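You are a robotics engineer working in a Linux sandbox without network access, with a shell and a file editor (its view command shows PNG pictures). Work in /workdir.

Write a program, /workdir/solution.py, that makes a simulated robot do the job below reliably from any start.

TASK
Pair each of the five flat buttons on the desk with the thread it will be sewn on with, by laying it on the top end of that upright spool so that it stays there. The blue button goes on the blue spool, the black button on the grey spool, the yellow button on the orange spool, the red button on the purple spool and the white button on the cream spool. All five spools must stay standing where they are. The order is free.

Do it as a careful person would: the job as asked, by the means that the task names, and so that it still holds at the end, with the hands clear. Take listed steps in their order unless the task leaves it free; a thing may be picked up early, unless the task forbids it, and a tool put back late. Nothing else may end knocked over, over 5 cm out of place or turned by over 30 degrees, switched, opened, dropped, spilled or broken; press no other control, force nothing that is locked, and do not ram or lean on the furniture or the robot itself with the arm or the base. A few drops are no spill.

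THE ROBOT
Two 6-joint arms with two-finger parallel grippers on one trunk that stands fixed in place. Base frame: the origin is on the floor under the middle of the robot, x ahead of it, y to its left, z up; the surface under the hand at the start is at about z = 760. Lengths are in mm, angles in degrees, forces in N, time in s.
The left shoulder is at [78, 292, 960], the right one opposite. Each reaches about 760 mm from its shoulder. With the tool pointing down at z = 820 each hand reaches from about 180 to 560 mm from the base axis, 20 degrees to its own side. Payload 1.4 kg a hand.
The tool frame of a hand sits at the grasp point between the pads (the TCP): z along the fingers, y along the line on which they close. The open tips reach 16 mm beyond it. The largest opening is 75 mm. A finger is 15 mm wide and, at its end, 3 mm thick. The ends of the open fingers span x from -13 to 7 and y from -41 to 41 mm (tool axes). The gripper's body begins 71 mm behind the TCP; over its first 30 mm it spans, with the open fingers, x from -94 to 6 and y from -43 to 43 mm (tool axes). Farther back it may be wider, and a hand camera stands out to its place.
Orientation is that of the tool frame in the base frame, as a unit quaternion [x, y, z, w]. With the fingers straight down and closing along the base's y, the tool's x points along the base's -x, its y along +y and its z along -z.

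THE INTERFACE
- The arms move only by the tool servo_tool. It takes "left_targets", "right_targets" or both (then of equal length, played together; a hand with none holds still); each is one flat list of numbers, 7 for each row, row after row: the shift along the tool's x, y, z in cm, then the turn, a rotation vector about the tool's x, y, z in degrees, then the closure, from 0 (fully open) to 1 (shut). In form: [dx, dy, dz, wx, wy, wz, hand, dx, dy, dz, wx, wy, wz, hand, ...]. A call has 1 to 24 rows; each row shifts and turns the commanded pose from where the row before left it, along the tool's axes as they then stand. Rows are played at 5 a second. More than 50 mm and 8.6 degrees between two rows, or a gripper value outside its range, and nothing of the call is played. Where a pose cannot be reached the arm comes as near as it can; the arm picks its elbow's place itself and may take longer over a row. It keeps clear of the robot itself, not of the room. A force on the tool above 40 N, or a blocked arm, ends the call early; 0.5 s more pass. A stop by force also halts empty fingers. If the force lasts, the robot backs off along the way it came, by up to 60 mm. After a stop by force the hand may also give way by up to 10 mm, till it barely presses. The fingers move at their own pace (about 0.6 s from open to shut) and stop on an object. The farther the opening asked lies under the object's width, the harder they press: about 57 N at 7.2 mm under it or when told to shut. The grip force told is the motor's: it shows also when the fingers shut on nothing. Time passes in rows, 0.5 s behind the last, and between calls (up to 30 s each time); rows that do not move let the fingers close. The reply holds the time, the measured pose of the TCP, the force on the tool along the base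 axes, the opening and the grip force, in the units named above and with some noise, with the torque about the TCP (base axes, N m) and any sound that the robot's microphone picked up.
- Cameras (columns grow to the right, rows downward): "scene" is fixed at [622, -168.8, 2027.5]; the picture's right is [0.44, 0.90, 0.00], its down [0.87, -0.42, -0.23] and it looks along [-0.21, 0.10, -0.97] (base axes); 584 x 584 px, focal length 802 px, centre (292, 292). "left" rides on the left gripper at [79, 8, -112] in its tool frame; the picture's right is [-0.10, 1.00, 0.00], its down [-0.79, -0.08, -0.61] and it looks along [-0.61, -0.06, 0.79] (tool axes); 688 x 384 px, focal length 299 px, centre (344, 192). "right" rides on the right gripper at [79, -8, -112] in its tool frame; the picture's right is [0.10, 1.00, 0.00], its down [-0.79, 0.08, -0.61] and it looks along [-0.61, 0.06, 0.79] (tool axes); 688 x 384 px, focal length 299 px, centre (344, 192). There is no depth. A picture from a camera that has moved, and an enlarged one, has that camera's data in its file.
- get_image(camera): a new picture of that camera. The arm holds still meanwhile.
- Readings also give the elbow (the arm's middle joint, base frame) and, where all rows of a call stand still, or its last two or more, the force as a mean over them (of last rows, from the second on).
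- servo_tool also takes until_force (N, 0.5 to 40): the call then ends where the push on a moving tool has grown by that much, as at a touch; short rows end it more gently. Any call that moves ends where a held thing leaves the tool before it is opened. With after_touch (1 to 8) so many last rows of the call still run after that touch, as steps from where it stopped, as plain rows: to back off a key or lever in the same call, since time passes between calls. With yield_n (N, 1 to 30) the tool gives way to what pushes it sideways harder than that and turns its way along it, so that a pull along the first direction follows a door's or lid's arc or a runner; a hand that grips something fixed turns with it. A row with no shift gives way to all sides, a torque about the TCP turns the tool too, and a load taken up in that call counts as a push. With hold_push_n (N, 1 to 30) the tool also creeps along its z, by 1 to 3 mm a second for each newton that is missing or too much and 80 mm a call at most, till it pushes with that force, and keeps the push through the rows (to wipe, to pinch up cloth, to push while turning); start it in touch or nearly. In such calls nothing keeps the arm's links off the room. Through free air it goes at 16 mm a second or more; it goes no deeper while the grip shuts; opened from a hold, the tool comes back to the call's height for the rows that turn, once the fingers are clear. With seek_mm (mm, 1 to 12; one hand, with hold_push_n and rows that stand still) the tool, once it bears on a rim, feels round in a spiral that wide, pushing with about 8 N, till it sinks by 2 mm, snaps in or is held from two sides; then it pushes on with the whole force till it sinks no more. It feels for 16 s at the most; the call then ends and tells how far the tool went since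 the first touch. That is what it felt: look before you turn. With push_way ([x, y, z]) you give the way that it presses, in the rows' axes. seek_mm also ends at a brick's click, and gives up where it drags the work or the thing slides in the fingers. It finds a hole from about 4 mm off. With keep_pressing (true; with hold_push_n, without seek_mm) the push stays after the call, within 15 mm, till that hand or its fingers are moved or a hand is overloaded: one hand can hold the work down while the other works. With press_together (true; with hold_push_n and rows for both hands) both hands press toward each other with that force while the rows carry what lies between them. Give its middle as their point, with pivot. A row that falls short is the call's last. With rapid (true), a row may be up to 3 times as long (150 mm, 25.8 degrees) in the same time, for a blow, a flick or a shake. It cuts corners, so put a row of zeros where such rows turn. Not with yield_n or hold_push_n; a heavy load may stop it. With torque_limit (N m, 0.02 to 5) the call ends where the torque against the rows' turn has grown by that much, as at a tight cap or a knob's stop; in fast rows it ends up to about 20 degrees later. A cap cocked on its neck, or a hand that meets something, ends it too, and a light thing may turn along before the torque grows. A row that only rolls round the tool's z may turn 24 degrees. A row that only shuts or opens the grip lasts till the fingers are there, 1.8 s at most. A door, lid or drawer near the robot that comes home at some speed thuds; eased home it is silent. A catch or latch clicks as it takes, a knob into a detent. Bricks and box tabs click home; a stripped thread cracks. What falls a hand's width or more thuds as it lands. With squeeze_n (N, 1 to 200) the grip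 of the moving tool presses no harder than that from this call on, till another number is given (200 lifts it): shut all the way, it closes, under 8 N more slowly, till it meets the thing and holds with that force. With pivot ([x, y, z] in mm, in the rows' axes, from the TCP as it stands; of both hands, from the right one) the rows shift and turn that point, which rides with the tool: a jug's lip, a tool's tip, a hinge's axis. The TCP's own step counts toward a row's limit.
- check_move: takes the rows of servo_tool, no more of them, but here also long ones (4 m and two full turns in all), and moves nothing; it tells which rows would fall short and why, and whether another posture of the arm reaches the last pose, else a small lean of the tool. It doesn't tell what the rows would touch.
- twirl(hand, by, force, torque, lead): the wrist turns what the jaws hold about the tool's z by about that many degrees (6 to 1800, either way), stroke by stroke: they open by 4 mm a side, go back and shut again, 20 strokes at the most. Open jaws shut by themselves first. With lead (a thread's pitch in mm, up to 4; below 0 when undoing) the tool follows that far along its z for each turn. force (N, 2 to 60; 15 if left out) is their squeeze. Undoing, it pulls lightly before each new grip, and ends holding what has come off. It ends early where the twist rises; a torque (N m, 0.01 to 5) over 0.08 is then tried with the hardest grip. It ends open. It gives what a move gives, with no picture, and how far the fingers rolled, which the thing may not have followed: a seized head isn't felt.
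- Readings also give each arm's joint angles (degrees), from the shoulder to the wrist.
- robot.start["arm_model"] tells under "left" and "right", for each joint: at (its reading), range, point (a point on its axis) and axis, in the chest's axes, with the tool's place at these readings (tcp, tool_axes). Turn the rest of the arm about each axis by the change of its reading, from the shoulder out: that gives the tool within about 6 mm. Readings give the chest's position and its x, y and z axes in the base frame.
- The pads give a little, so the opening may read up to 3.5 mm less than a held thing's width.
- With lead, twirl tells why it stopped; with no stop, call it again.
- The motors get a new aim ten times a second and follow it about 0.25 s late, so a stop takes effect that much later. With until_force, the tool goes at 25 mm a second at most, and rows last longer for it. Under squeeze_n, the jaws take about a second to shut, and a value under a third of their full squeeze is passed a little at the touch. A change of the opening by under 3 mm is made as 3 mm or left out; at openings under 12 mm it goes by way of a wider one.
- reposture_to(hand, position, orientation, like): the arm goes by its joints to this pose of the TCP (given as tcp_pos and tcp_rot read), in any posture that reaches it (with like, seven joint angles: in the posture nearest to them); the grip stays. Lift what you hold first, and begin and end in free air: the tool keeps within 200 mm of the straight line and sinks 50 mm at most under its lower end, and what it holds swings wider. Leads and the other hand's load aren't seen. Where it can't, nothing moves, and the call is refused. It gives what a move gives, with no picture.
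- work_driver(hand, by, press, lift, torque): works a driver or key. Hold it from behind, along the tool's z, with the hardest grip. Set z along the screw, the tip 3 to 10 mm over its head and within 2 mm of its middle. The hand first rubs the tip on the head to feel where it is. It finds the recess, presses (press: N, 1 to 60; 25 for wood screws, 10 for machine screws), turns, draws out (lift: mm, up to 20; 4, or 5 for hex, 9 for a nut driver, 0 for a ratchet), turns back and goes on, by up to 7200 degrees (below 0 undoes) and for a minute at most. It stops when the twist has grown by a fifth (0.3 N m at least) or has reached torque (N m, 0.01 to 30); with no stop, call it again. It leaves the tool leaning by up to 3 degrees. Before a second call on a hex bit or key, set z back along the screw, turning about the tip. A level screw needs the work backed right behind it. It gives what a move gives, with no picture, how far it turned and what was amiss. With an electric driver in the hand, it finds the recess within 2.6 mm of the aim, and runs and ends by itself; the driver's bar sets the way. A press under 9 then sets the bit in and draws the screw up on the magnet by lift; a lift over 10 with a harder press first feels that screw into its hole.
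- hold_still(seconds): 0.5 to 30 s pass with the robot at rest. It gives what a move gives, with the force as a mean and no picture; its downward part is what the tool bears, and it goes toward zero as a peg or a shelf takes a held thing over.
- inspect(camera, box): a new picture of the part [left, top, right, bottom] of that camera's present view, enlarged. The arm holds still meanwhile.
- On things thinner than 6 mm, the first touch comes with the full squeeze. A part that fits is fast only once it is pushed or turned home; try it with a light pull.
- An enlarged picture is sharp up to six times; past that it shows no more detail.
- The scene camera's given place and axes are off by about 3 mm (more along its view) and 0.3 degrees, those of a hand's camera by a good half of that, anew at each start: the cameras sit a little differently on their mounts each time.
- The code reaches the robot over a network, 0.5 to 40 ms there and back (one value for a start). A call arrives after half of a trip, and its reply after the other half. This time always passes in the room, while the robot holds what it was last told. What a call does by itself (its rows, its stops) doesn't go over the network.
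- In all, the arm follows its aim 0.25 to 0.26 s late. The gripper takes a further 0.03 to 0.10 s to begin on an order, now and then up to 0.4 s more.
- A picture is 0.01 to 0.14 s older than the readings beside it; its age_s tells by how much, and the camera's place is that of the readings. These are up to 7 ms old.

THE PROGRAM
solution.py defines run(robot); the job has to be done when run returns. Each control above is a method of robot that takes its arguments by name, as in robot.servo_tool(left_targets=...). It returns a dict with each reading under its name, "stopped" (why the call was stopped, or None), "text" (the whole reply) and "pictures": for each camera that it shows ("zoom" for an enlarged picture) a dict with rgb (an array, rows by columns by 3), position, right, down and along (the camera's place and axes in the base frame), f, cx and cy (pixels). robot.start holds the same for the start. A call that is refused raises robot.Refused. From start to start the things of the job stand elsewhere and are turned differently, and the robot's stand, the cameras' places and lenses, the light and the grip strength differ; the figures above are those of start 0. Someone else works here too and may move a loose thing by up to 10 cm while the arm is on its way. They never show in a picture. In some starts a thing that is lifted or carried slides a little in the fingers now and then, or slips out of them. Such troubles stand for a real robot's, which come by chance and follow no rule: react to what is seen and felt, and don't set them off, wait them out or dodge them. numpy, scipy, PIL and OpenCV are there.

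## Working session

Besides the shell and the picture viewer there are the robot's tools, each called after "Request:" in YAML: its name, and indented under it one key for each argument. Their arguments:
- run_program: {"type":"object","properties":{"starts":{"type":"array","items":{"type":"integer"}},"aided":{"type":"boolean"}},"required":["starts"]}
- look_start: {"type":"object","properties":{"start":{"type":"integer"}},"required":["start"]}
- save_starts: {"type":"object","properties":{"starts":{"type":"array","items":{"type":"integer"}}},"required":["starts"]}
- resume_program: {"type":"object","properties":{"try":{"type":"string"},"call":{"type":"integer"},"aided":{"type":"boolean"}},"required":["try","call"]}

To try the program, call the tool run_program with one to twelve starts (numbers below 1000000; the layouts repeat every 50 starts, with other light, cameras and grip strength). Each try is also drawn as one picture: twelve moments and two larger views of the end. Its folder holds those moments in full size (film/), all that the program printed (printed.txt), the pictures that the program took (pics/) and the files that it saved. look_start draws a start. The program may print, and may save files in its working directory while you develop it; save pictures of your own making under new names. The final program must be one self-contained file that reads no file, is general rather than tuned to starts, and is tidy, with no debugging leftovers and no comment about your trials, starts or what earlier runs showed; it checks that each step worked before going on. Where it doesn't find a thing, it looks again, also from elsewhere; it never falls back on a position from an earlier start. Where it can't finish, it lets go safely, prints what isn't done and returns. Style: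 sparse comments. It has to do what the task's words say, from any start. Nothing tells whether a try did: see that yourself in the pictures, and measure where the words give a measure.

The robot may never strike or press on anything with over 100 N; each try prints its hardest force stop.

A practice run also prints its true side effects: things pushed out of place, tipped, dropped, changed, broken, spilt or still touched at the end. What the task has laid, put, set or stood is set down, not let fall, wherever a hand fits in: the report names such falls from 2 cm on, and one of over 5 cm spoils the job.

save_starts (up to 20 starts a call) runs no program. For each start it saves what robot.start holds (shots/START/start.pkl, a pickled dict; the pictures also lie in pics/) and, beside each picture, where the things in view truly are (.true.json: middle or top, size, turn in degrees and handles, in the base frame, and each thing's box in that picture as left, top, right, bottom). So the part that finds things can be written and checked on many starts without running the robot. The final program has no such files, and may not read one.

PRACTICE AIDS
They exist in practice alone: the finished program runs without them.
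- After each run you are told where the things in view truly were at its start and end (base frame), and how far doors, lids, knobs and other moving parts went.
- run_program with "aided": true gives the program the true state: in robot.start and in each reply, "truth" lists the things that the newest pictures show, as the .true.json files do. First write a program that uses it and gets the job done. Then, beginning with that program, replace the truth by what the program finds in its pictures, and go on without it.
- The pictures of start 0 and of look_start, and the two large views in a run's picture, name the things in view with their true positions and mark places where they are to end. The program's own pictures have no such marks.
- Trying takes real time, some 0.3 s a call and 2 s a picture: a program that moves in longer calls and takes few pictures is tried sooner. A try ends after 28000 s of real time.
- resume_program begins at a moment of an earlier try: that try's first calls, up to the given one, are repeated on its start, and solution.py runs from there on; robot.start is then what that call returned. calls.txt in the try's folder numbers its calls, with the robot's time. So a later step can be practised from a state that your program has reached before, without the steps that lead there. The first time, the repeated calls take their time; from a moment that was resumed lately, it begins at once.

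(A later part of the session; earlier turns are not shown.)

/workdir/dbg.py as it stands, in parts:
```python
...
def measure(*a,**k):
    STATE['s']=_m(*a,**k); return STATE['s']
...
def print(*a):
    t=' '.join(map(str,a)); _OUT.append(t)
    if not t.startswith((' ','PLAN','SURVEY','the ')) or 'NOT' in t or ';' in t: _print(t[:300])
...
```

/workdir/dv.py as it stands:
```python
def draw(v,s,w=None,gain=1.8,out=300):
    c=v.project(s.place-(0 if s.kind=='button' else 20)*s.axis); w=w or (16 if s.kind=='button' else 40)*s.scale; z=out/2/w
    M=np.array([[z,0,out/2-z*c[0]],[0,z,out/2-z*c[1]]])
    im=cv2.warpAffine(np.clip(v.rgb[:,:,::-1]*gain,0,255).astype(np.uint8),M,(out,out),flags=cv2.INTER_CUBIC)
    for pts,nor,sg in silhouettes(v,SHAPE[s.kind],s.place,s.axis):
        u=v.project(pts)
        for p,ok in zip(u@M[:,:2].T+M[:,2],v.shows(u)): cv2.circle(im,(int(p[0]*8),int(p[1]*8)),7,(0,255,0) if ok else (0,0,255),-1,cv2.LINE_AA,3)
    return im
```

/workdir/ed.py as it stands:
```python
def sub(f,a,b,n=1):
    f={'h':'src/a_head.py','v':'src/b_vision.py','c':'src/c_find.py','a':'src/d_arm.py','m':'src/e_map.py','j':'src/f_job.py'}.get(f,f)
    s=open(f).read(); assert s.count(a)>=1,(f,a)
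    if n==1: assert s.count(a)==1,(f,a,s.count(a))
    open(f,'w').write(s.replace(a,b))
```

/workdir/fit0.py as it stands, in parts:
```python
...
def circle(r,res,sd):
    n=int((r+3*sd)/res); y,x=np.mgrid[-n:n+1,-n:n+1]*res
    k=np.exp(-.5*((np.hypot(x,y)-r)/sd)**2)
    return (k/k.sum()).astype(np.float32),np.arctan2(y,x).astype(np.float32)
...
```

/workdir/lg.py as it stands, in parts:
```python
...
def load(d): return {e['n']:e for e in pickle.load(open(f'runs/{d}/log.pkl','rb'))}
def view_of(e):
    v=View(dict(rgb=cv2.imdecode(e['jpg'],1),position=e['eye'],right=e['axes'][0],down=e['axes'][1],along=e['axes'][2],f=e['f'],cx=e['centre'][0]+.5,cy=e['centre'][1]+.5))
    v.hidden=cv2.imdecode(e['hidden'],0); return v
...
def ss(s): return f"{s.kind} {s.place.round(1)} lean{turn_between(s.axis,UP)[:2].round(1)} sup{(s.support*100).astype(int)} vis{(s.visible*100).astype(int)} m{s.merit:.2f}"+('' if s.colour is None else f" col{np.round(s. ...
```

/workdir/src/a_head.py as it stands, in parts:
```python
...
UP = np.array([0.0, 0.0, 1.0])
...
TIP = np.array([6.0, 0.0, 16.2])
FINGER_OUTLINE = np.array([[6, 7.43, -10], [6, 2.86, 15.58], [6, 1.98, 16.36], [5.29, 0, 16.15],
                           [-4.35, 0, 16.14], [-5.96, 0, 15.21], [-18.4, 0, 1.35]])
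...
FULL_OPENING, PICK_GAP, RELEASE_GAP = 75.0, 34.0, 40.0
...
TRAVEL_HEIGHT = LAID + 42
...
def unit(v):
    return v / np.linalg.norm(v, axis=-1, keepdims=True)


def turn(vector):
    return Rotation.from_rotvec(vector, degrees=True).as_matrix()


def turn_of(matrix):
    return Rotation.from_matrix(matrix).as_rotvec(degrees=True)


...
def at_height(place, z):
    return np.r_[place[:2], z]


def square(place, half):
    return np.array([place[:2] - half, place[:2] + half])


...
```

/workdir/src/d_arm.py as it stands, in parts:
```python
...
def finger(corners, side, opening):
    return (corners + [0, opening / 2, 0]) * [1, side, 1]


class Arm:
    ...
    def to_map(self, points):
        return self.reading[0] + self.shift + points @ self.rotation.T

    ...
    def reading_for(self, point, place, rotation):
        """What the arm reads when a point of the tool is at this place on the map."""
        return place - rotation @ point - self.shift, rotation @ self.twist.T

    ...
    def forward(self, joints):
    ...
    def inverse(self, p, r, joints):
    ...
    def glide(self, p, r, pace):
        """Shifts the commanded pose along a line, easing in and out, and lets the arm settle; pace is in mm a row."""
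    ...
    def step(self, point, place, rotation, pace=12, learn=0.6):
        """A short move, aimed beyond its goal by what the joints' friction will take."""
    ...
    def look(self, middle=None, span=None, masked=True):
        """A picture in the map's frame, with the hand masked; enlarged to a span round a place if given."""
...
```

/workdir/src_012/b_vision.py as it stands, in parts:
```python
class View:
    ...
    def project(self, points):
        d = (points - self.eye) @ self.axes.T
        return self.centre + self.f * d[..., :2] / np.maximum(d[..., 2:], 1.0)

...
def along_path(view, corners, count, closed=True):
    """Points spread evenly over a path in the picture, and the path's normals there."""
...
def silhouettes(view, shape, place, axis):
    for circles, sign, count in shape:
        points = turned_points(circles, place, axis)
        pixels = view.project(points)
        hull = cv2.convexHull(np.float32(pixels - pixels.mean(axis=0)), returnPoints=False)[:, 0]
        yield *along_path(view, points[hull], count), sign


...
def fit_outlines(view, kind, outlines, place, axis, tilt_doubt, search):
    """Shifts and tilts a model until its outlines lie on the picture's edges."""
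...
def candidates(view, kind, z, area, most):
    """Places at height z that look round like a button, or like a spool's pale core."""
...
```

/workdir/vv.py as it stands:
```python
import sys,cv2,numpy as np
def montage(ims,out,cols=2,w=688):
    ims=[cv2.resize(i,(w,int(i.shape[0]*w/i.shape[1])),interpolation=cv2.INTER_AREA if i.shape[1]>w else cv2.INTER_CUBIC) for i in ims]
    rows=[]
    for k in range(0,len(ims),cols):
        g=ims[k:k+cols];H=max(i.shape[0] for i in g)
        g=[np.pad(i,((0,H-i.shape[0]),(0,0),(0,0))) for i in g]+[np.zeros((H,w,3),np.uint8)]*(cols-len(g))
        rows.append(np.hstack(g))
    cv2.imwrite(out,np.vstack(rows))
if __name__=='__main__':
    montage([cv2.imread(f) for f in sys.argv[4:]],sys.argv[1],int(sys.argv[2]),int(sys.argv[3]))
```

View /workdir/runs/019_start59/film.png

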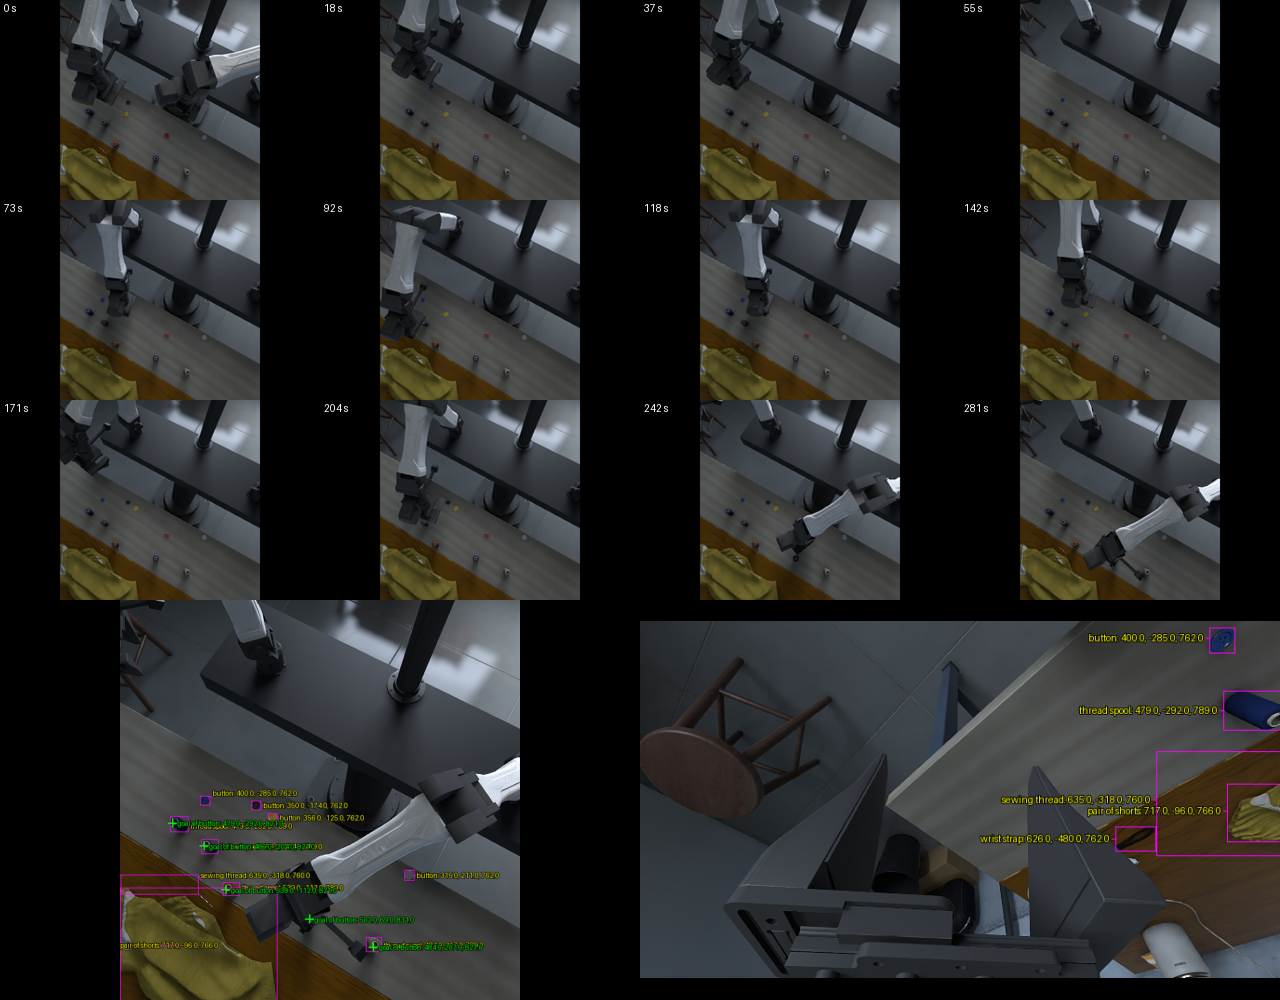

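```bash
cd /workdir && python - <<'E'
import pickle,numpy as np
np.set_printoptions(suppress=True,precision=2,linewidth=220)
S=pickle.load(open('runs/019_start59/steps.pkl','rb'))
for s,(st,g,l,e),o,m,t in S[-8:]:
    print(t,s,'start',st[1:4],'goal',g[1:4],'lead',l[1:4],'end',None if e is None else e[1:4],'miss',m)
E
cat > t25.py <<'E'
from lg import *
d=sys.argv[1]; L=load(d); ims=[]
key=(sys.argv[2],sys.argv[3])
for n in map(int,sys.argv[4:]):
    e=L[n]; v=view_of(e); p=e['places'][key]
    fits=[measure(v,key[0],p,reach=r,depth=r/200) for r in (2.5,12)]
    s=max(fits,key=lambda s:s.sound+s.merit)
    print(n,ss(s),'sd',np.sqrt(np.diag(s.spread)))
    im=np.clip(v.rgb[:,:,::-1]*2,0,255).astype(np.uint8).copy()
    for pts,nor,sg in silhouettes(v,SHAPE[s.kind],s.place,s.axis):
        for u in v.project(pts): cv2.circle(im,(int(u[0]*8),int(u[1]*8)),6,(0,255,0),-1,cv2.LINE_AA,3)
    cv2.putText(im,str(n),(3,14),0,0.5,(255,255,255)); ims.append(im)
montage(ims,'v/a.png',2,688)
E
python t25.py 019_start59 spool purple 63 66 72 73 75 77
```

```text
245.4 left start [49.85 79.99 49.23] goal [50.42 80.35 48.13] lead [ 0.73  0.14 -0.25] end [49.85 79.99 49.23] miss [-0.38  0.49  5.83]
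246.6 left start [49.85 79.99 49.23] goal [49.93 80.11 48.86] lead [ 0.73  0.14 -0.25] end [49.83 80.03 49.2 ] miss [-0.28  0.79  1.2 ]
250.9 left start [49.97 79.86 49.11] goal [42.65 69.01 67.28] lead [-0.49 -0.12 -0.1 ] end [42.8  69.83 66.7 ] miss [-0.79  2.22 -4.36]
258.5 left start [57.99 41.02 76.23] goal [59.53 43.64 73.24] lead [ 0.5   0.25 -0.2 ] end [58.74 44.58 72.69] miss [0.7  1.13 2.47]
261.2 left start [58.85 44.43 72.82] goal [59.21 39.77 77.11] lead [ 0.97 -0.31  0.2 ] end [59.79 40.4  76.66] miss [-0.8   1.68 -7.46]
274.5 left start [59.28 38.7  77.84] goal [62.81 37.56 77.15] lead [ 0.5  -0.25 -0.2 ] end [61.99 38.56 76.33] miss [2.06 0.99 2.5 ]
277.4 left start [62.04 38.54 76.4 ] goal [68.08 30.3  80.73] lead [ 0.99 -0.94  0.29] end [71.   27.63 82.57] miss [ -3.04   3.57 -12.97]
280.3 left start [69.88 27.2  81.32] goal [67.27 30.83 80.1 ] lead [-0.76  0.66 -0.8 ] end [67.45 30.53 80.02] miss [ 1.58  0.94 -0.11]
63 spool [493.   67.9 814.7] lean[-1.4 -2.1] sup[62 66 59 65] vis[100 100 100 100] m0.42 sd [0.2  0.69 1.18 0.54 0.49]
66 spool [498.1  70.7 820.3] lean[-0.3 -6.5] sup[100  84  78  83] vis[75 79 85 75] m0.44 sd [0.07 0.28 0.48 0.19 0.16]
72 spool [499.5  71.4 822.4] lean[-0.  -5.4] sup[100 100  98  91] vis[75 75 84 75] m0.46 sd [0.07 0.28 0.46 0.18 0.12]
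73 spool [499.1  70.6 820.9] lean[-0.6 -3.4] sup[61 70 56 69] vis[70 70 84 71] m0.33 sd [0.16 0.63 1.04 0.45 0.58]
75 spool [483.5  62.9 817.5] lean[ 0.2 -0.7] sup[ 7 12 19 12] vis[27 33 65 25] m0.05 sd [0.8  2.3  2.3  1.57 0.63]
77 spool [501.8  71.4 823.4] lean[ 2.9 -0.2] sup[100   0  98  94] vis[33  0 71 56] m0.29 sd [0.11 0.36 0.59 0.21 0.15]
```

View /workdir/v/a.png

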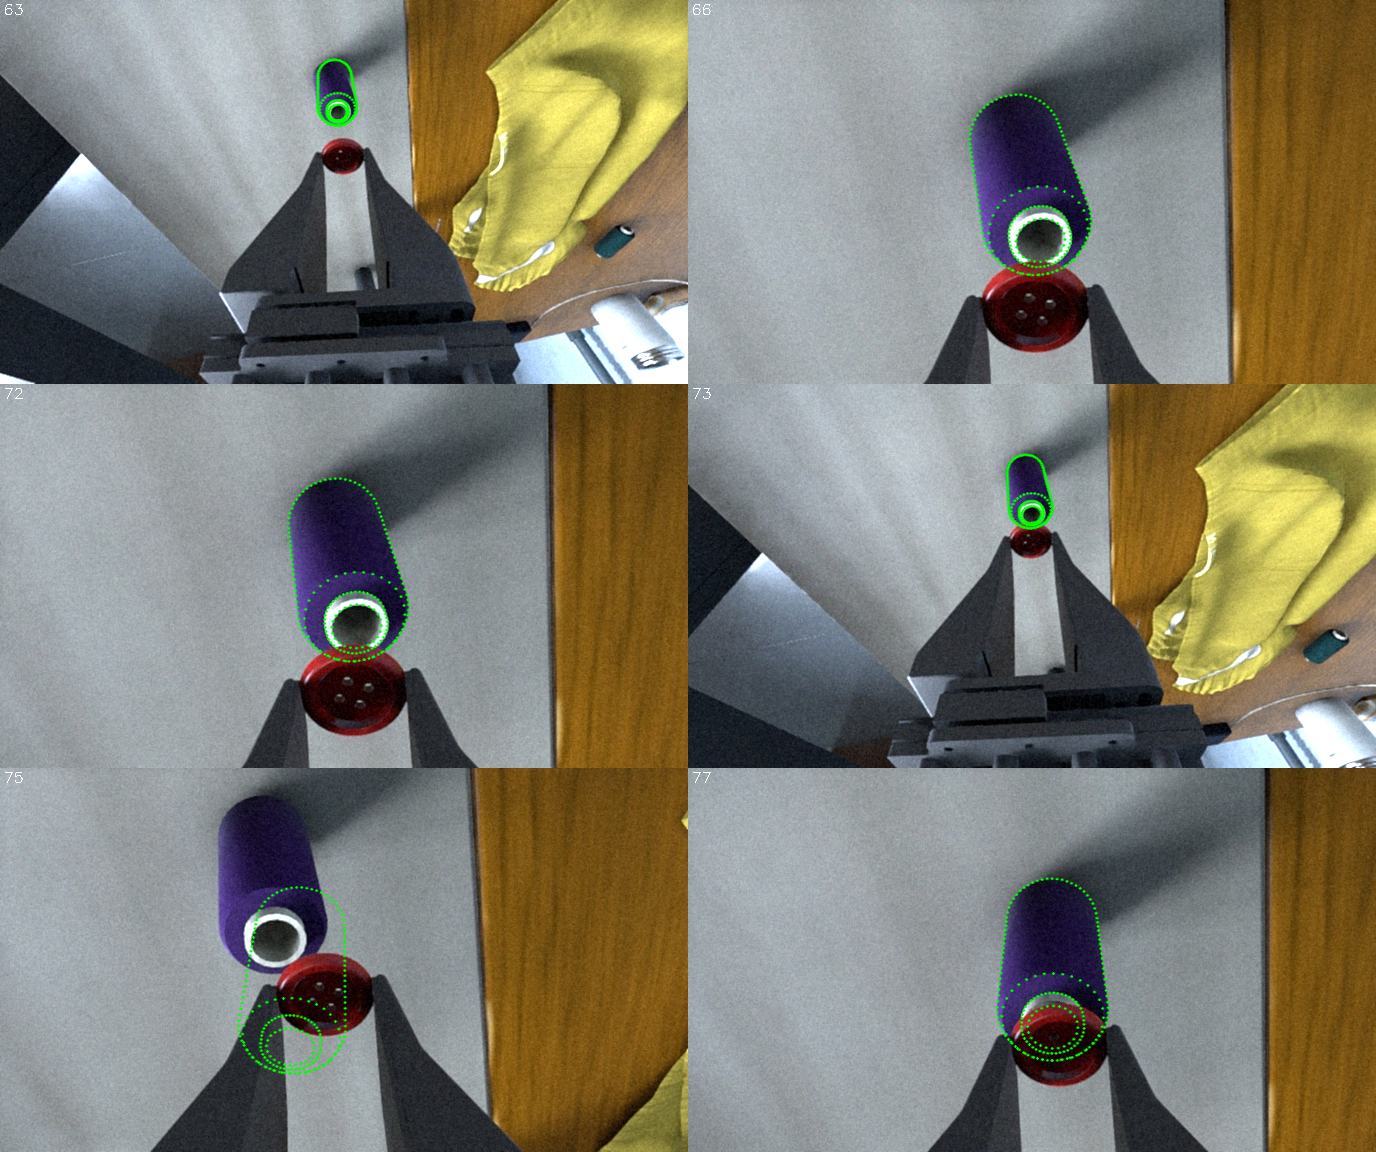

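```bash
cd /workdir && grep -n "held thing left" runs/019_start60/log.txt | cut -c1-100; n=$(grep -n "held thing left" runs/019_start60/log.txt | tail -1 | cut -d: -f1); sed -n "$((n-62)),$((n+22))p" runs/019_start60/log.txt | grep -v dshift | cut -c1-170; grep -n "gap \|HELD" runs/019_start60/log.txt | cut -c1-150 | sed -n 1,70p
```

```text
775:black button: the right arm did not get there: stopped in row 5 (right hand): the held thing lef
PLAN black right 12 2 real 476
  travel right to [ 351.  -196.8  869.9] miss[1.1 0.  1.6] t=406.1
   #123 ok  grey spool [ 475.1 -117.4  818.4] lean[-0.3 -0.1] sup[ 95 100  98  96] vis[100 100 100 100] m0.61 col[-31  -3  -7] mv[-0.1 -0.1]
   #123 ok  yellow button [ 358.  -162.8  758.5] lean[-0.9  0.4] sup[100] vis[100] m0.75 col[ 47  16 172] mv[-0.   0.1]
   #123 ok  black button [ 441.  -180.2  759.3] lean[-0.1  1.4] sup[100] vis[100] m0.67 col[-93  -9 -16] mv[-0.1 -0.1]
   #123 OUT white button [290.8 -52.2 736.9] lean[ 1.2 -0.3] sup[70] vis[100] m0.36 col[11 -1 -2] mv[0. 0.]
PLAN black right 12 2 real 480
  travel right to [ 439.4 -180.5  861.9] miss[-3.7  1.8  0.5] t=409.4
  step to [ 439.4 -180.5  841.9] miss[ 0.1  1.3 -0.7] rot[ 0.2 -0.2  0.1] F[0.3, 0.1, 1.7]
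   #124 ok  grey spool [ 477.3 -117.9  819.3] lean[-0.3  0.1] sup[93 95 97 87] vis[100 100  98  96] m0.58 col[-28  -4  -9] mv[ 0. -0.]
   #124 ok  orange spool [561.1 -11.  819.5] lean[-0.4  0.6] sup[93 79 94 81] vis[100 100 100 100] m0.55 col[-4 52 59] mv[ 0.1 -0.1]
   #124 ok  blue button [ 512.3 -255.5  822.7] lean[-0.1 -0.4] sup[90] vis[100] m0.67 col[ 25 -53 -54] mv[ 0. -0.]
   #124 ok  black button [ 441.3 -181.   762.4] lean[-0.4  0.3] sup[100] vis[100] m0.67 col[-104   -9  -17] mv[0.1 0.1]
   #124 OUT yellow button [ 600.  -146.4  781.3] lean[1.9 2. ] sup[78] vis[100] m0.46 col[27 16 94] mv[0. 0.]
  step to [ 439.5 -180.4  829.9] miss[-0.3  0.7  0.1] rot[0.1 0.5 0.2] F[0.1, 1.4, 1.6]
   #125 ok  black button [ 439.1 -180.5  762.1] lean[-0.4 -1. ] sup[100] vis[100] m0.59 col[-103  -10  -17] mv[-0.1 -0. ]
   target in tool [15.7 -1.2 82.7] tip z 69.0
  HOME black h=68 None miss[-0.2  1.1  0.1]
  step to [ 439.4 -180.4  796.9] miss[ 0.4 -1.1  1.4] rot[-0.  -0.2 -0.1] F[-1.0, 0.0, 1.6]
   #126 ok  black button [ 439.  -180.2  762.4] lean[-0.4 -0.7] sup[100] vis[100] m0.57 col[-94 -10 -18] mv[-0.  0.]
   target in tool [10.1  1.3 51.5] tip z 37.3
  HOME black h=35 None miss[ 0.2 -1.3  1.5]
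  step to [ 439.4 -180.4  771.9] miss[-0.2  1.1 -0.9] rot[ 0.2 -0.  -0. ] F[-1.1, 0.2, 1.9]
   #127 ok  black button [ 438.7 -178.7  761.9] lean[-0.5 -0.7] sup[100] vis[100] m0.54 col[-93 -10 -18] mv[-0.1  0.3]
   target in tool [ 4.   0.7 25. ] tip z 10.1
  HOME black h=10 None miss[-0.1 -0.8 -0.7]
  step to [ 439.3 -180.1  764.9] miss[-0.5 -0.4 -1.3] rot[-0.   0.2 -0.3] F[-1.9, -0.8, 2.3]
  step to [ 439.3 -180.1  761.9] miss[-0.5 -0.5  0.2] rot[-0.   0.3 -0. ] F[0.2, -0.2, 3.1]
  step to [ 439.3 -180.1  759.4] miss[-0.5 -0.4  2.5] rot[-0.1  0.3 -0. ] F[-2.1, -0.1, 4.0]
  step to [ 439.3 -180.1  756.9] miss[-0.5 -0.3  4.8] rot[-0.1  0.3 -0. ] F[-3.0, -1.6, 4.3]
  step to [ 439.3 -180.1  760.5] miss[-0.4 -0.4  1.6] rot[-0.   0.3 -0. ] F[0.5, -0.8, 2.8]
   #128 ok  black button [ 439.4 -179.5  761.8] lean[-0.6 -0.4] sup[100] vis[100] m0.52 col[-99 -10 -17] mv[0.1 0.1]
   target in tool [ 1.3  0.8 16.4] tip z 1.2
  gap 0 -> 20.5 force 21.7 
   #129 HELD [ 2.7 -0.  15.8] axis[-12.1   0.1 -56. ] fit[ 2.4  0.  16.3] [-12.4  -0.1] open 20.5 sup0.86 m0.45
  step to [ 436.1 -180.6  861.9] miss[-1.2 -0.5 -4.5] rot[-0.2  0.4  0.1] F[-0.3, -0.6, -2.3]
   #130 HELD [ 2.5  0.  16. ] axis[-11.8   0.1 -56.1] fit[ 2.7 -0.  15.7] [-11.3  -0.1] open 20.5 sup0.92 m0.70
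!!!! servo_tool t: 429.7
left_tcp_pos: [223.9, 503.5, 974.3]
left_tcp_rot: [-0.426, 0.904, -0.009, -0.017]
left_force: [-1.3, 0.3, 0.3]
left_mean force: [-0.79, -1.04, -0.41]
left_ft_torque: [-0.01, -0.02, 0.01]
left_opening: 74.8
left_finger_force: 0.0
left_joint angles: [-51.1, 9.2, 0.0, 96.3, 76.7, 89.9, -0.6]
left_elbow: [99.0, 348.9, 1221.1]
right_tcp_pos: [473.0, -119.1, 879.1]
right_tcp_rot: [-0.082, 0.99, 0.013, 0.118]
right_force: [0.2, -0.8, -0.8]
right_mean force: [-6.12, -3.32, -0.87]
right_ft_torque: [-0.01, -0.01, 0.03]
right_opening: 0.0
right_finger_force: 0.2
right_joint angles: [23.4, 39.5, 
black button: the right arm did not get there: stopped in row 5 (right hand): the held thing left the tool; the commanded pose is now the measured one
  gap 34.0 -> 34.1 force 0.1 
  travel right to [ 390.9 -155.8  910. ] miss[ 2.   0.8 -3.8] t=432.9
  travel right to [ 225 -500  960] miss[-1.3  2.4 -3.2] t=436.8
    seen orange spool [559.1  -9.2 818. ] lean[-0.4  0.1] sup[ 85 100  98  78] vis[100 100 100 100] m0.64 col[-23  57  72]
    seen grey spool [ 476.  -116.8  818. ] lean[-0.3  0. ] sup[100 100  93  90] vis[100 100 100 100] m0.63 col[-51  -5 -11]
    seen yellow button [ 356.7 -163.7  761.9] lean[0.2 0.2] sup[100] vis[100] m0.79 col[49 13 72]
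    seen white button [494.2 231.5 819.9] lean[-0.2 -1.8] sup[96] vis[100] m0.78 col[68 -4 -8]
    seen black button [ 513.4 -121.2  761.9] lean[0.4 0.1] sup[100] vis[100] m0.69 col[-115   -8  -13]
    seen red button [502.   83.3 819.9] lean[1.  0.6] sup[95] vis[100] m0.68 col[ 23 147   5]
    seen blue button [ 513.7 -255.3  819.9] lean[-0.1 -0.1] sup[78] vis[100] m0.54 col[ 29 -68 -72]
    seen ----- button [ 624.2 -146.9  761.9] lean[ 0.4 -0.4] sup[73] vis[100] m0.45 col[42 18 98]
SURVEY lost set() paired ['blue', 'red', 'white'] real 514
  travel right to [ 269.7 -186.7  869.9] miss[-3.6 -2.4 -0.4] t=446.6
   #131 ok  yellow button [ 357.5 -163.9  759.7] lean[-0.5 -1.2] sup[100] vis[100] m0.74 col[ 49  16 130] mv[ 0. -0.]
PLAN yellow right 30 15 real 520
  travel right to [ 269.7 -186.7  869.9] miss[-2.2 -1.3  0.4] t=450.1
   #132 ok  yellow button [ 358.2 -163.3  760. ] lean[0.9 0.4] sup[100] vis[100] m0.71 col[ 49  17 131] mv[ 0. -0.]
PLAN yellow right 30 15 real 524
  travel right to [ 356.7 -163.7  861.9] miss[ 0.2  1.6 -1.1] t=454.4
  step to [ 356.7 -163.7  841.9] miss[-0.1  1.1  0.1] rot[0.2 0.2 0.2] F[0.1, 1.1, 1.1]
55:  gap 0 -> 20.5 force 22.9 
56:   #8 HELD [ 3.3 -0.1 15.7] axis[-12.    0.3 -56. ] fit[ 3.7 -0.1 15. ] [-11.7   0.7] open 20.5 sup0.94 m0.59
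58:   #9 HELD [ 3.2  0.1 15.8] axis[-11.7  -0.  -56.1] fit[ 3.6  0.  15.2] [-11.1  -0.5] open 20.5 sup0.95 m0.63
78:  gap 30 -> 30.4 force 0.0 
93:  gap 34.0 -> 34.1 force 0.2 
148:  gap 0 -> 20.7 force 22.0 
149:   #17 HELD [ 2.6  0.  15.7] axis[-12.1   0.  -56. ] fit[ 2.1  0.1 16.5] [-12.3  -0. ] open 20.7 sup0.91 m0.46
151:   #18 HELD [ 2.4  0.  15.8] axis[-11.8  -0.  -56.1] fit[ 2.4  0.  15.8] [-11.2   0. ] open 20.7 sup0.95 m0.72
162:   #20 HELD [ 2.4  0.  15.8] axis[-11.5   0.1 -56.1] fit[ 2.4  0.  15.7] [-11.    0.2] open 20.7 sup0.95 m0.66
168:   #22 HELD [ 2.4  0.1 15.8] axis[-11.5   0.2 -56.1] fit[ 2.4  0.1 15.9] [-11.3   0.5] open 20.7 sup0.95 m0.65
180:   #25 HELD [ 2.3  0.1 16. ] axis[-11.6   0.1 -56.1] fit[ 2.1  0.1 16.2] [-11.7  -0.1] open 20.7 sup0.95 m0.53
219:  gap 34.0 -> 33.7 force 0.0 
353:  gap 0 -> 20.7 force 24.3 
354:   #52 HELD [ 0.4  1.  15.8] axis[ -5.9   0.2 -57. ] fit[ 1.1  1.1 14.8] [-5.8  0.1] open 20.7 sup0.97 m0.56
356:   #53 HELD [ 0.1  1.  16.2] axis[ -5.8   0.2 -57. ] fit[ 1.6  1.1 13.9] [-5.6  0.1] open 20.7 sup0.98 m0.73
363:   #55 HELD [ 0.2  1.2 16.2] axis[ -5.8  -0.2 -57. ] fit[ 1.5  1.3 14. ] [-5.8 -1.1] open 20.7 sup0.98 m0.64
373:   #58 HELD [ 0.2  1.2 16.2] axis[ -5.6  -0.4 -57. ] fit[ 1.1  1.2 14.7] [-5.1 -0.8] open 20.7 sup0.95 m0.66
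384:   #61 HELD [-0.   1.1 16.4] axis[ -5.2  -0.3 -57.1] fit[ 1.5  1.2 13.9] [-4.3 -0. ] open 20.7 sup0.98 m0.72
389:   #63 HELD [-0.4  1.1 16.9] axis[ -5.1  -0.1 -57.1] fit[ 1.6  1.2 13.7] [-4.9  0.5] open 20.7 sup1.00 m0.73
403:   #66 HELD [-0.4  1.  17. ] axis[ -5.1   0.  -57.1] fit[ 1.8  1.2 13.4] [-4.8  0.2] open 20.7 sup1.00 m0.71
408:   #68 HELD [-0.7  1.1 17.4] axis[ -5.1   0.2 -57.1] fit[ 1.8  1.2 13.4] [-5.1  0.6] open 20.7 sup1.00 m0.73
417:   #70 HELD [-0.7  1.  17.6] axis[ -5.1   0.2 -57.1] fit[ 1.9  1.2 13.3] [-5.   0.4] open 20.7 sup1.00 m0.72
421:  gap 40.0 -> 39.6 force 0.1 
526:  gap 0 -> 20.9 force 25.7 
527:   #87 HELD [-1.   1.1 15.3] axis[  0.7   0.5 -57.3] fit[ 0.2  1.2 13.3] [2.  1.7] open 20.9 sup0.95 m0.64
529:   #88 HELD [-1.   1.  15.4] axis[  0.9   1.  -57.3] fit[-0.1  1.  14. ] [1.3 2.1] open 20.7 sup0.89 m0.63
534:   #90 HELD [-1.1  1.  15.4] axis[  1.4   1.1 -57.3] fit[ 0.3  1.1 13.3] [2.4 1.4] open 20.7 sup0.94 m0.67
540:   #92 HELD [-0.2  1.2 15.5] axis[ -0.9   0.7 -57.3] fit[-1.2  1.1 17. ] [-5.4 -0.2] open 20.7 sup0.77 m0.57
548:   #94 HELD [-1.2  1.1 15.8] axis[  0.9   0.6 -57.3] fit[-1.6  1.1 16.3] [4.6 0.7] open 20.7 sup0.89 m0.62
553:   #96 HELD [-1.4  1.2 16.1] axis[  1.8   0.9 -57.3] fit[-1.4  1.2 16. ] [3.7 1.3] open 20.7 sup0.88 m0.60
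570:   #100 HELD [-1.3  1.1 16. ] axis[  3.3   0.6 -57.2] fit[-2.3  1.  17.5] [6.1 0.1] open 20.7 sup0.81 m0.60
574:  gap 40.0 -> 39.6 force 0.1 
658:  gap 0 -> 20.7 force 21.8 
659:   #112 HELD [ 4.3  0.1 16.3] axis[-29.3   0.1 -49.3] fit[ 4.3  0.  16.1] [-29.9   0.3] open 20.7 sup0.98 m0.56
661:   #113 HELD [ 4.4  0.1 16.5] axis[-28.7  -0.1 -49.6] fit[ 4.3  0.2 16.7] [-27.6  -0.4] open 20.7 sup0.80 m0.62
674:   #115 HELD [ 4.4  0.1 16.5] axis[-28.4  -0.1 -49.8] fit[ 4.5  0.1 16.4] [-27.7  -0.2] open 20.7 sup0.80 m0.64
680:   #117 HELD [ 4.4  0.1 16.5] axis[-28.1  -0.3 -49.9] fit[ 4.3  0.1 16.8] [-27.5  -0.6] open 20.7 sup0.80 m0.63
688:   #119 HELD [ 4.2  0.2 16.9] axis[-27.8  -0.4 -50.1] fit[ 3.9  0.2 17.5] [-27.3  -0.8] open 20.7 sup0.80 m0.58
692:  gap 40.0 -> 39.6 force 0.0 
753:  gap 0 -> 20.5 force 21.7 
754:   #129 HELD [ 2.7 -0.  15.8] axis[-12.1   0.1 -56. ] fit[ 2.4  0.  16.3] [-12.4  -0.1] open 20.5 sup0.86 m0.45
756:   #130 HELD [ 2.5  0.  16. ] axis[-11.8   0.1 -56.1] fit[ 2.7 -0.  15.7] [-11.3  -0.1] open 20.5 sup0.92 m0.70
776:  gap 34.0 -> 34.1 force 0.1 
846:  gap 0 -> 20.5 force 23.5 
847:   #142 HELD [ 3.6 -0.  15.7] axis[-28.9  -0.2 -49.5] fit[ 3.2  0.  16.4] [-29.1  -0.5] open 20.5 sup0.91 m0.59
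849:   #143 HELD [ 3.9  0.  15.7] axis[-27.8  -0.5 -50.1] fit[ 1.6  0.3 19.7] [-25.8  -1.2] open 20.5 sup0.78 m0.62
865:   #147 HELD [ 3.9 -0.1 15.7] axis[-26.9  -0.3 -50.6] fit[-0.4  0.4 23.1] [-24.9   0.2] open 20.5 sup0.84 m0.54
879:   #151 HELD [ 3.5  0.1 15.8] axis[-26.   -0.7 -51.1] fit[ 1.1  0.4 19.9] [-24.2  -1.4] open 20.5 sup0.78 m0.50
888:   #153 HELD [ 3.3  0.1 16.2] axis[-25.6  -0.8 -51.3] fit[ 1.5  0.3 19.3] [-24.9  -1.2] open 20.5 sup0.88 m0.54
892:  gap 40.0 -> 40.5 force 0.1 
991:  gap 0 -> 20.5 force 23.7 
992:   #168 HELD [ 4.1 -0.  15.7] axis[ -6.  -0. -57.] fit[ 3.3  0.1 17.1] [-5.5 -0.2] open 20.5 sup0.92 m0.44
994:   #169 HELD [ 4.1  0.  15.8] axis[ -6.   -0.1 -57. ] fit[ 4.3  0.  15.5] [-6.3 -0.3] open 20.5 sup0.92 m0.66
1003:   #171 HELD [ 4.1  0.1 15.8] axis[ -6.2   0.2 -57. ] fit[ 4.1  0.1 15.8] [-6.6  0.6] open 20.5 sup0.86 m0.59
1009:   #173 HELD [ 4.2 -0.  15.8] axis[ -6.2  -0.3 -57. ] fit[ 4.5 -0.1 15.2] [-6.2 -1.2] open 20.5 sup0.89 m0.62
1017:   #175 HELD [ 5.3 -0.3 15.5] axis[ -4.   -1.2 -57.1] fit[ 6.9 -0.4 12.7] [ 0.3 -3.1] open 20.5 sup0.83 m0.57
1022:   #177 HELD [ 4.   0.1 15.9] axis[ -4.8  -0.9 -57.1] fit[ 4.   0.1 15.9] [-6.6 -0.3] open 20.5 sup0.89 m0.56
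1030:   #179 HELD [ 3.9  0.1 16.1] axis[ -5.2  -0.7 -57.1] fit[ 3.7  0.1 16.4] [-6.4 -0.2] open 20.5 sup0.86 m0.53
1034:  gap 40.0 -> 40.5 force 0.1 
```

```bash
cd /workdir && cat > t26.py <<'E'
from lg import *
L=load('019_start59'); key=('spool','purple')
for n in (63,69,73):
    e=L[n]; v=view_of(e); p=e['places'][key]
    out=lambda p,a: silhouettes(v,SHAPE['spool'],p,a)
    g=candidates(v,'spool',LEVEL['spool'],square(p,30),1)[0]
    s=measure(v,'spool',g,depth=0.1); print(n,ss(s))
    for i in range(3):
        s=fit_outlines(v,'spool',out,s.place,s.axis,4,2.0); print('   again',ss(s))
    s=measure(v,'spool',g,depth=0.1)
    for i in range(2):
        s=fit_outlines(v,'spool',out,s.place,s.axis,4,4.0); print('   wide ',ss(s))
    for a in (-4,4):
        s=measure(v,'spool',g,turn(a*unit(np.cross(UP,np.cross(UP,g-v.eye))))@UP,depth=0.1); print('   lean ',ss(s))
E
python t26.py; grep CALIB runs/019_start*/log.txt
```

```text
63 spool [492.7  67.5 813.9] lean[-1.  -0.6] sup[58 45 73 68] vis[100 100 100 100] m0.41
   again spool [493.   67.8 814.5] lean[-1.5 -2.2] sup[64 66 57 71] vis[100 100 100 100] m0.42
   again spool [493.5  68.5 815.9] lean[-1.2 -6.7] sup[64 91 97 71] vis[100 100 100 100] m0.53
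   again spool [493.5  68.  815. ] lean[-1.6 -6.9] sup[ 70 100  97  65] vis[100 100 100 100] m0.54
   wide  spool [493.5  68.1 815.3] lean[-1.5 -6.9] sup[ 72 100  97  65] vis[100 100 100 100] m0.54
   wide  spool [493.6  67.9 814.9] lean[-1.6 -7. ] sup[ 79 100  98  68] vis[100 100 100 100] m0.54
   lean  spool [493.9  71.  820.7] lean[0.3 1.3] sup[81 50 50 56] vis[100 100 100 100] m0.37
   lean  spool [493.5  67.9 814.9] lean[-1.6 -6.9] sup[ 77 100  97  65] vis[100 100 100 100] m0.54
69 spool [492.9  63.4 811.1] lean[-1.4 -1.3] sup[68 45 70 78] vis[100 100 100 100] m0.42
   again spool [493.9  66.2 815.4] lean[-1.1 -6.1] sup[66 95 92 75] vis[100 100 100 100] m0.54
   again spool [493.9  66.1 815.3] lean[-1.1 -6.2] sup[70 95 92 71] vis[100 100 100 100] m0.54
   again spool [494.   66.3 815.6] lean[-1.  -6.2] sup[68 91 91 75] vis[100 100 100 100] m0.53
   wide  spool [493.9  66.1 815.4] lean[-1.1 -6.2] sup[70 95 92 71] vis[100 100 100 100] m0.54
   wide  spool [493.9  66.2 815.5] lean[-1.  -6.2] sup[66 91 92 75] vis[100 100 100 100] m0.54
   lean  spool [494.6  69.4 821.4] lean[0.1 1.5] sup[81 62 48 65] vis[100 100 100 100] m0.39
   lean  spool [494.   66.3 815.6] lean[-0.9 -6.2] sup[66 91 92 75] vis[100 100 100 100] m0.53
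73 spool [499.1  70.5 820.8] lean[-0.6 -2.9] sup[64 70 58 73] vis[70 70 84 71] m0.32
   again spool [499.3  70.6 820.8] lean[-0.1 -5.2] sup[70 82 93 78] vis[70 70 83 71] m0.40
   again spool [499.3  70.6 821. ] lean[-0.1 -5.2] sup[70 88 93 78] vis[70 70 83 71] m0.40
   again spool [499.3  70.5 820.8] lean[-0.1 -5.2] sup[ 70 100  93  78] vis[70 70 83 71] m0.40
   wide  spool [499.3  70.5 820.7] lean[-0.1 -5.1] sup[70 88 93 73] vis[70 70 83 71] m0.39
   wide  spool [499.3  70.4 820.7] lean[-0.2 -5.2] sup[ 70 100  93  78] vis[70 70 83 71] m0.40
   lean  spool [499.6  73.1 825.4] lean[1.6 1.7] sup[84 64 44 47] vis[68 70 82 71] m0.25
   lean  spool [499.3  70.7 821. ] lean[-0.1 -5.2] sup[70 88 93 78] vis[70 70 83 71] m0.40
runs/019_start59/log.txt:  #1 CALIB right True [-3.5  0.5  3.3]
runs/019_start59/log.txt:  #42 CALIB left True [-1.   0.2  0.6]
runs/019_start60/log.txt:  #1 CALIB right True [-2.4  0.8  2.2]
runs/019_start60/log.txt:  #39 CALIB left False [0. 0. 0.]
runs/019_start60/log.txt:  #42 CALIB left False [0. 0. 0.]
runs/019_start60/log.txt:  #73 CALIB left False [0. 0. 0.]
runs/019_start62/log.txt:  #1 CALIB right True [-1.   0.2  2.5]
runs/019_start62/log.txt:  #30 CALIB left True [-0.9 -0.6  1.1]
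runs/019_start72/log.txt:  #1 CALIB right False [0. 0. 0.]
runs/019_start72/log.txt:  #11 CALIB right True [0.  2.3 0.5]
runs/019_start72/log.txt:  #52 CALIB left True [-1.6 -0.9  0.8]
```

```bash
cd /workdir && python - <<'E'
from ed import sub
sub('v','''    return fit_outlines(view, kind, outlines, place, axis, tilt_doubt, 1.0 if kind == "button" else 2.0)
''','''    s = fit_outlines(view, kind, outlines, place, axis, tilt_doubt, 1.0 if kind == "button" else 2.0)
    if kind == "spool" and 0.4 < s.support[2] < 0.9:  # the foot may lie farther off than the first pass reached
        s = max(s, fit_outlines(view, kind, outlines, s.place, s.axis, tilt_doubt, 4.0), key=lambda s: s.merit)
    return s
''')
E
grep -c "CALIB.*True" runs/01[3589]_*/log.txt | grep -v ":2"; grep "CALIB.*False" runs/01[123589]_*/log.txt
cat > t27.py <<'E'
from lg import *
import re
ims=[]
for f in sorted(glob.glob('runs/01[3589]_*/log.txt')):
    ns=[int(n) for n in re.findall(r'#(\d+) CALIB \w+ False',open(f).read())]
    if not ns: continue
    L=load(f[5:-8])
    for n in ns:
        e=L[n]; view=view_of(e); R=e['rot']; tm=lambda p:e['tcp']+p@R.T
        def outlines(place,_):
            for side in (-1,1):
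                corners = place + finger(FINGER_OUTLINE, side, FULL_OPENING) @ R.T
                yield *along_path(view, corners, 90, closed=False), 0
        guesses = [tm(np.array([x, y, 0])) for x in (-2.5, 0, 2.5) for y in (-2, 0, 2)]
        s = max((fit_outlines(view, "hand", outlines, guess, UP, 0.01, 3) for guess in guesses), key=lambda s: s.merit)
        print(f[5:-8],n,s.support,s.merit,(s.place-e['tcp'])@R,e['opening'])
        im=np.clip(view.rgb[:,:,::-1]*2,0,255).astype(np.uint8).copy()
        for pts,nor,sg in outlines(s.place,0):
            for u in view.project(pts)[::2]: cv2.circle(im,(int(u[0]*8),int(u[1]*8)),6,(0,255,0),-1,cv2.LINE_AA,3)
        ims.append(im)
montage(ims[:8],'v/a.png',2,688)
E
python t27.py
```

```text
runs/019_start60/log.txt:1
runs/019_start60/log.txt:  #39 CALIB left False [0. 0. 0.]
runs/019_start60/log.txt:  #42 CALIB left False [0. 0. 0.]
runs/019_start60/log.txt:  #73 CALIB left False [0. 0. 0.]
runs/019_start72/log.txt:  #1 CALIB right False [0. 0. 0.]
019_start60 39 [0.67 1.  ] 0.46193988025422733 [ 1.3   1.3  -1.72] 75.0
019_start60 42 [0.63 1.  ] 0.492590272992121 [ 1.33  1.29 -1.68] 75.0
019_start60 73 [0.67 1.  ] 0.44981628374663307 [ 1.02  1.28 -1.16] 74.8
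019_start72 1 [1.   0.68] 0.5311915229674129 [ 0.2  -2.29 -0.05] 75.0
```

View /workdir/v/a.png

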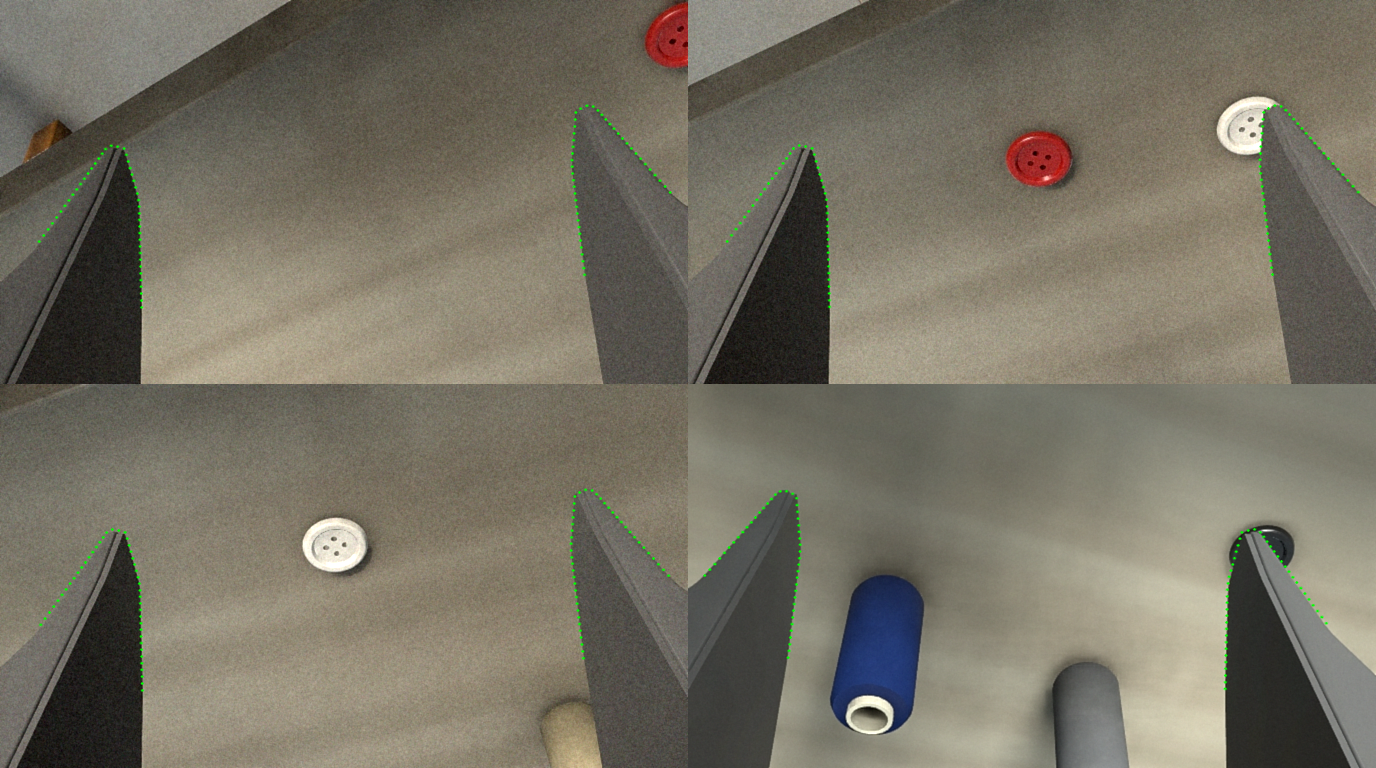

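```bash
cd /workdir && python - <<'E'
from ed import sub
sub('a','if s.support.min() > 0.7 and','if s.support.min() > 0.5 and s.support.mean() > 0.72 and')
# joint-speed limit
sub('a','''    def glide(self, p, r, pace):
        """Shifts the commanded pose along a line, easing in and out, and lets the arm settle; pace is in mm a row."""
        p0, r0 = self.aim
        spin = turn_of(r0.T @ r)
        count = int(np.ceil(1.5 * max(np.linalg.norm(p - p0) / pace, np.linalg.norm(spin) / 8, 0.1)))
''','''    def glide(self, p, r, pace, swing=0.0):
        """Shifts the commanded pose along a line, easing in and out, and lets the arm settle.

        pace is in mm a row; swing is the largest joint turn, which slows a nearly straight arm down.
        """
        p0, r0 = self.aim
        spin = turn_of(r0.T @ r)
        count = int(np.ceil(1.5 * max(np.linalg.norm(p - p0) / pace, np.linalg.norm(spin) / 8, 6 * swing / pace, 0.1)))
''')
sub('a','''            self.glide((p0 + p) / 2, r0 @ turn(spin / 2), pace)
            return self.glide(p, r, pace)
''','''            self.glide((p0 + p) / 2, r0 @ turn(spin / 2), pace, swing / 2)
            return self.glide(p, r, pace, swing / 2)
''')
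sub('a','self.glide(*self.forward(goal + lead)[:2], pace)','self.glide(*self.forward(goal + lead)[:2], pace, np.abs(goal - start).max())')
sub('a','''        """Lifts the fingers straight up to where they clear the spools."""
        tip = self.to_map(TIP)
        if tip[2] < TRAVEL_HEIGHT - 12:
            self.step(TIP, np.r_[tip[:2], TRAVEL_HEIGHT], self.rotation, pace=20, learn=0)
''','''        """Lifts the fingers to where they clear the spools: straight up, as far as the arm's reach allows."""
        tip = self.to_map(TIP)
        if tip[2] < TRAVEL_HEIGHT - 12:
            for back in (0, 0.01, 0.02, 0.04, 0.08):
                goal = at_height(tip + back * (self.joint_points[0] - tip), TRAVEL_HEIGHT)
                joints = self.inverse(*self.reading_for(TIP, goal, self.rotation), self.joints)
                if joints is not None and joints[2] > 22:
                    break
            self.step(TIP, goal, self.rotation, pace=20, learn=0)
''')
sub('j','''        place, axis = arm.to_map(arm.held[0]), arm.rotation @ arm.held[1]
        view = arm.look(place, 48, masked=False)
''','''        view = arm.look(arm.to_map(arm.held[0]), 48, masked=False)
        place, axis = arm.to_map(arm.held[0]), arm.rotation @ arm.held[1]
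''')
E
python - <<'E'
import pickle,glob,numpy as np
np.set_printoptions(suppress=True,precision=2,linewidth=200)
S=[]
for f in sorted(glob.glob('/workdir/runs/01[589]_*/steps.pkl')):
    if '015_start22' in f: continue
    for side,(st,g,l,e),o,m,t in pickle.load(open(f,'rb')):
        if e is not None and o.get('learn',1): S.append((g[2],np.abs(g-st).max(),*m,abs(g[5])))
S=np.array(S)
for lo,hi in((20,36),(36,42),(42,50),(50,60),(60,80),(80,110),(110,160)):
    q=S[(S[:,0]>=lo)&(S[:,0]<hi)]
    print(lo,hi,len(q),'swing',q[:,1].mean().round(1),'rms',np.sqrt((q[:,2:5]**2).mean(0)),'minz',q[:,4].min().round(1),'p2',np.percentile(q[:,4],2).round(1))
E
```

```text
20 36 3 swing 4.4 rms [1.98 2.13 7.49] minz -13.0 p2 -12.5
36 42 12 swing 2.3 rms [1.04 0.57 2.61] minz -5.0 p2 -4.4
42 50 46 swing 2.0 rms [0.94 0.82 2.45] minz -5.6 p2 -5.4
50 60 126 swing 1.7 rms [1.01 0.84 2.04] minz -6.0 p2 -4.5
60 80 176 swing 1.7 rms [0.88 0.81 1.46] minz -4.2 p2 -2.8
80 110 352 swing 2.8 rms [0.89 0.72 1.24] minz -3.3 p2 -2.4
110 160 344 swing 4.4 rms [0.91 0.68 0.95] minz -2.8 p2 -2.2
```

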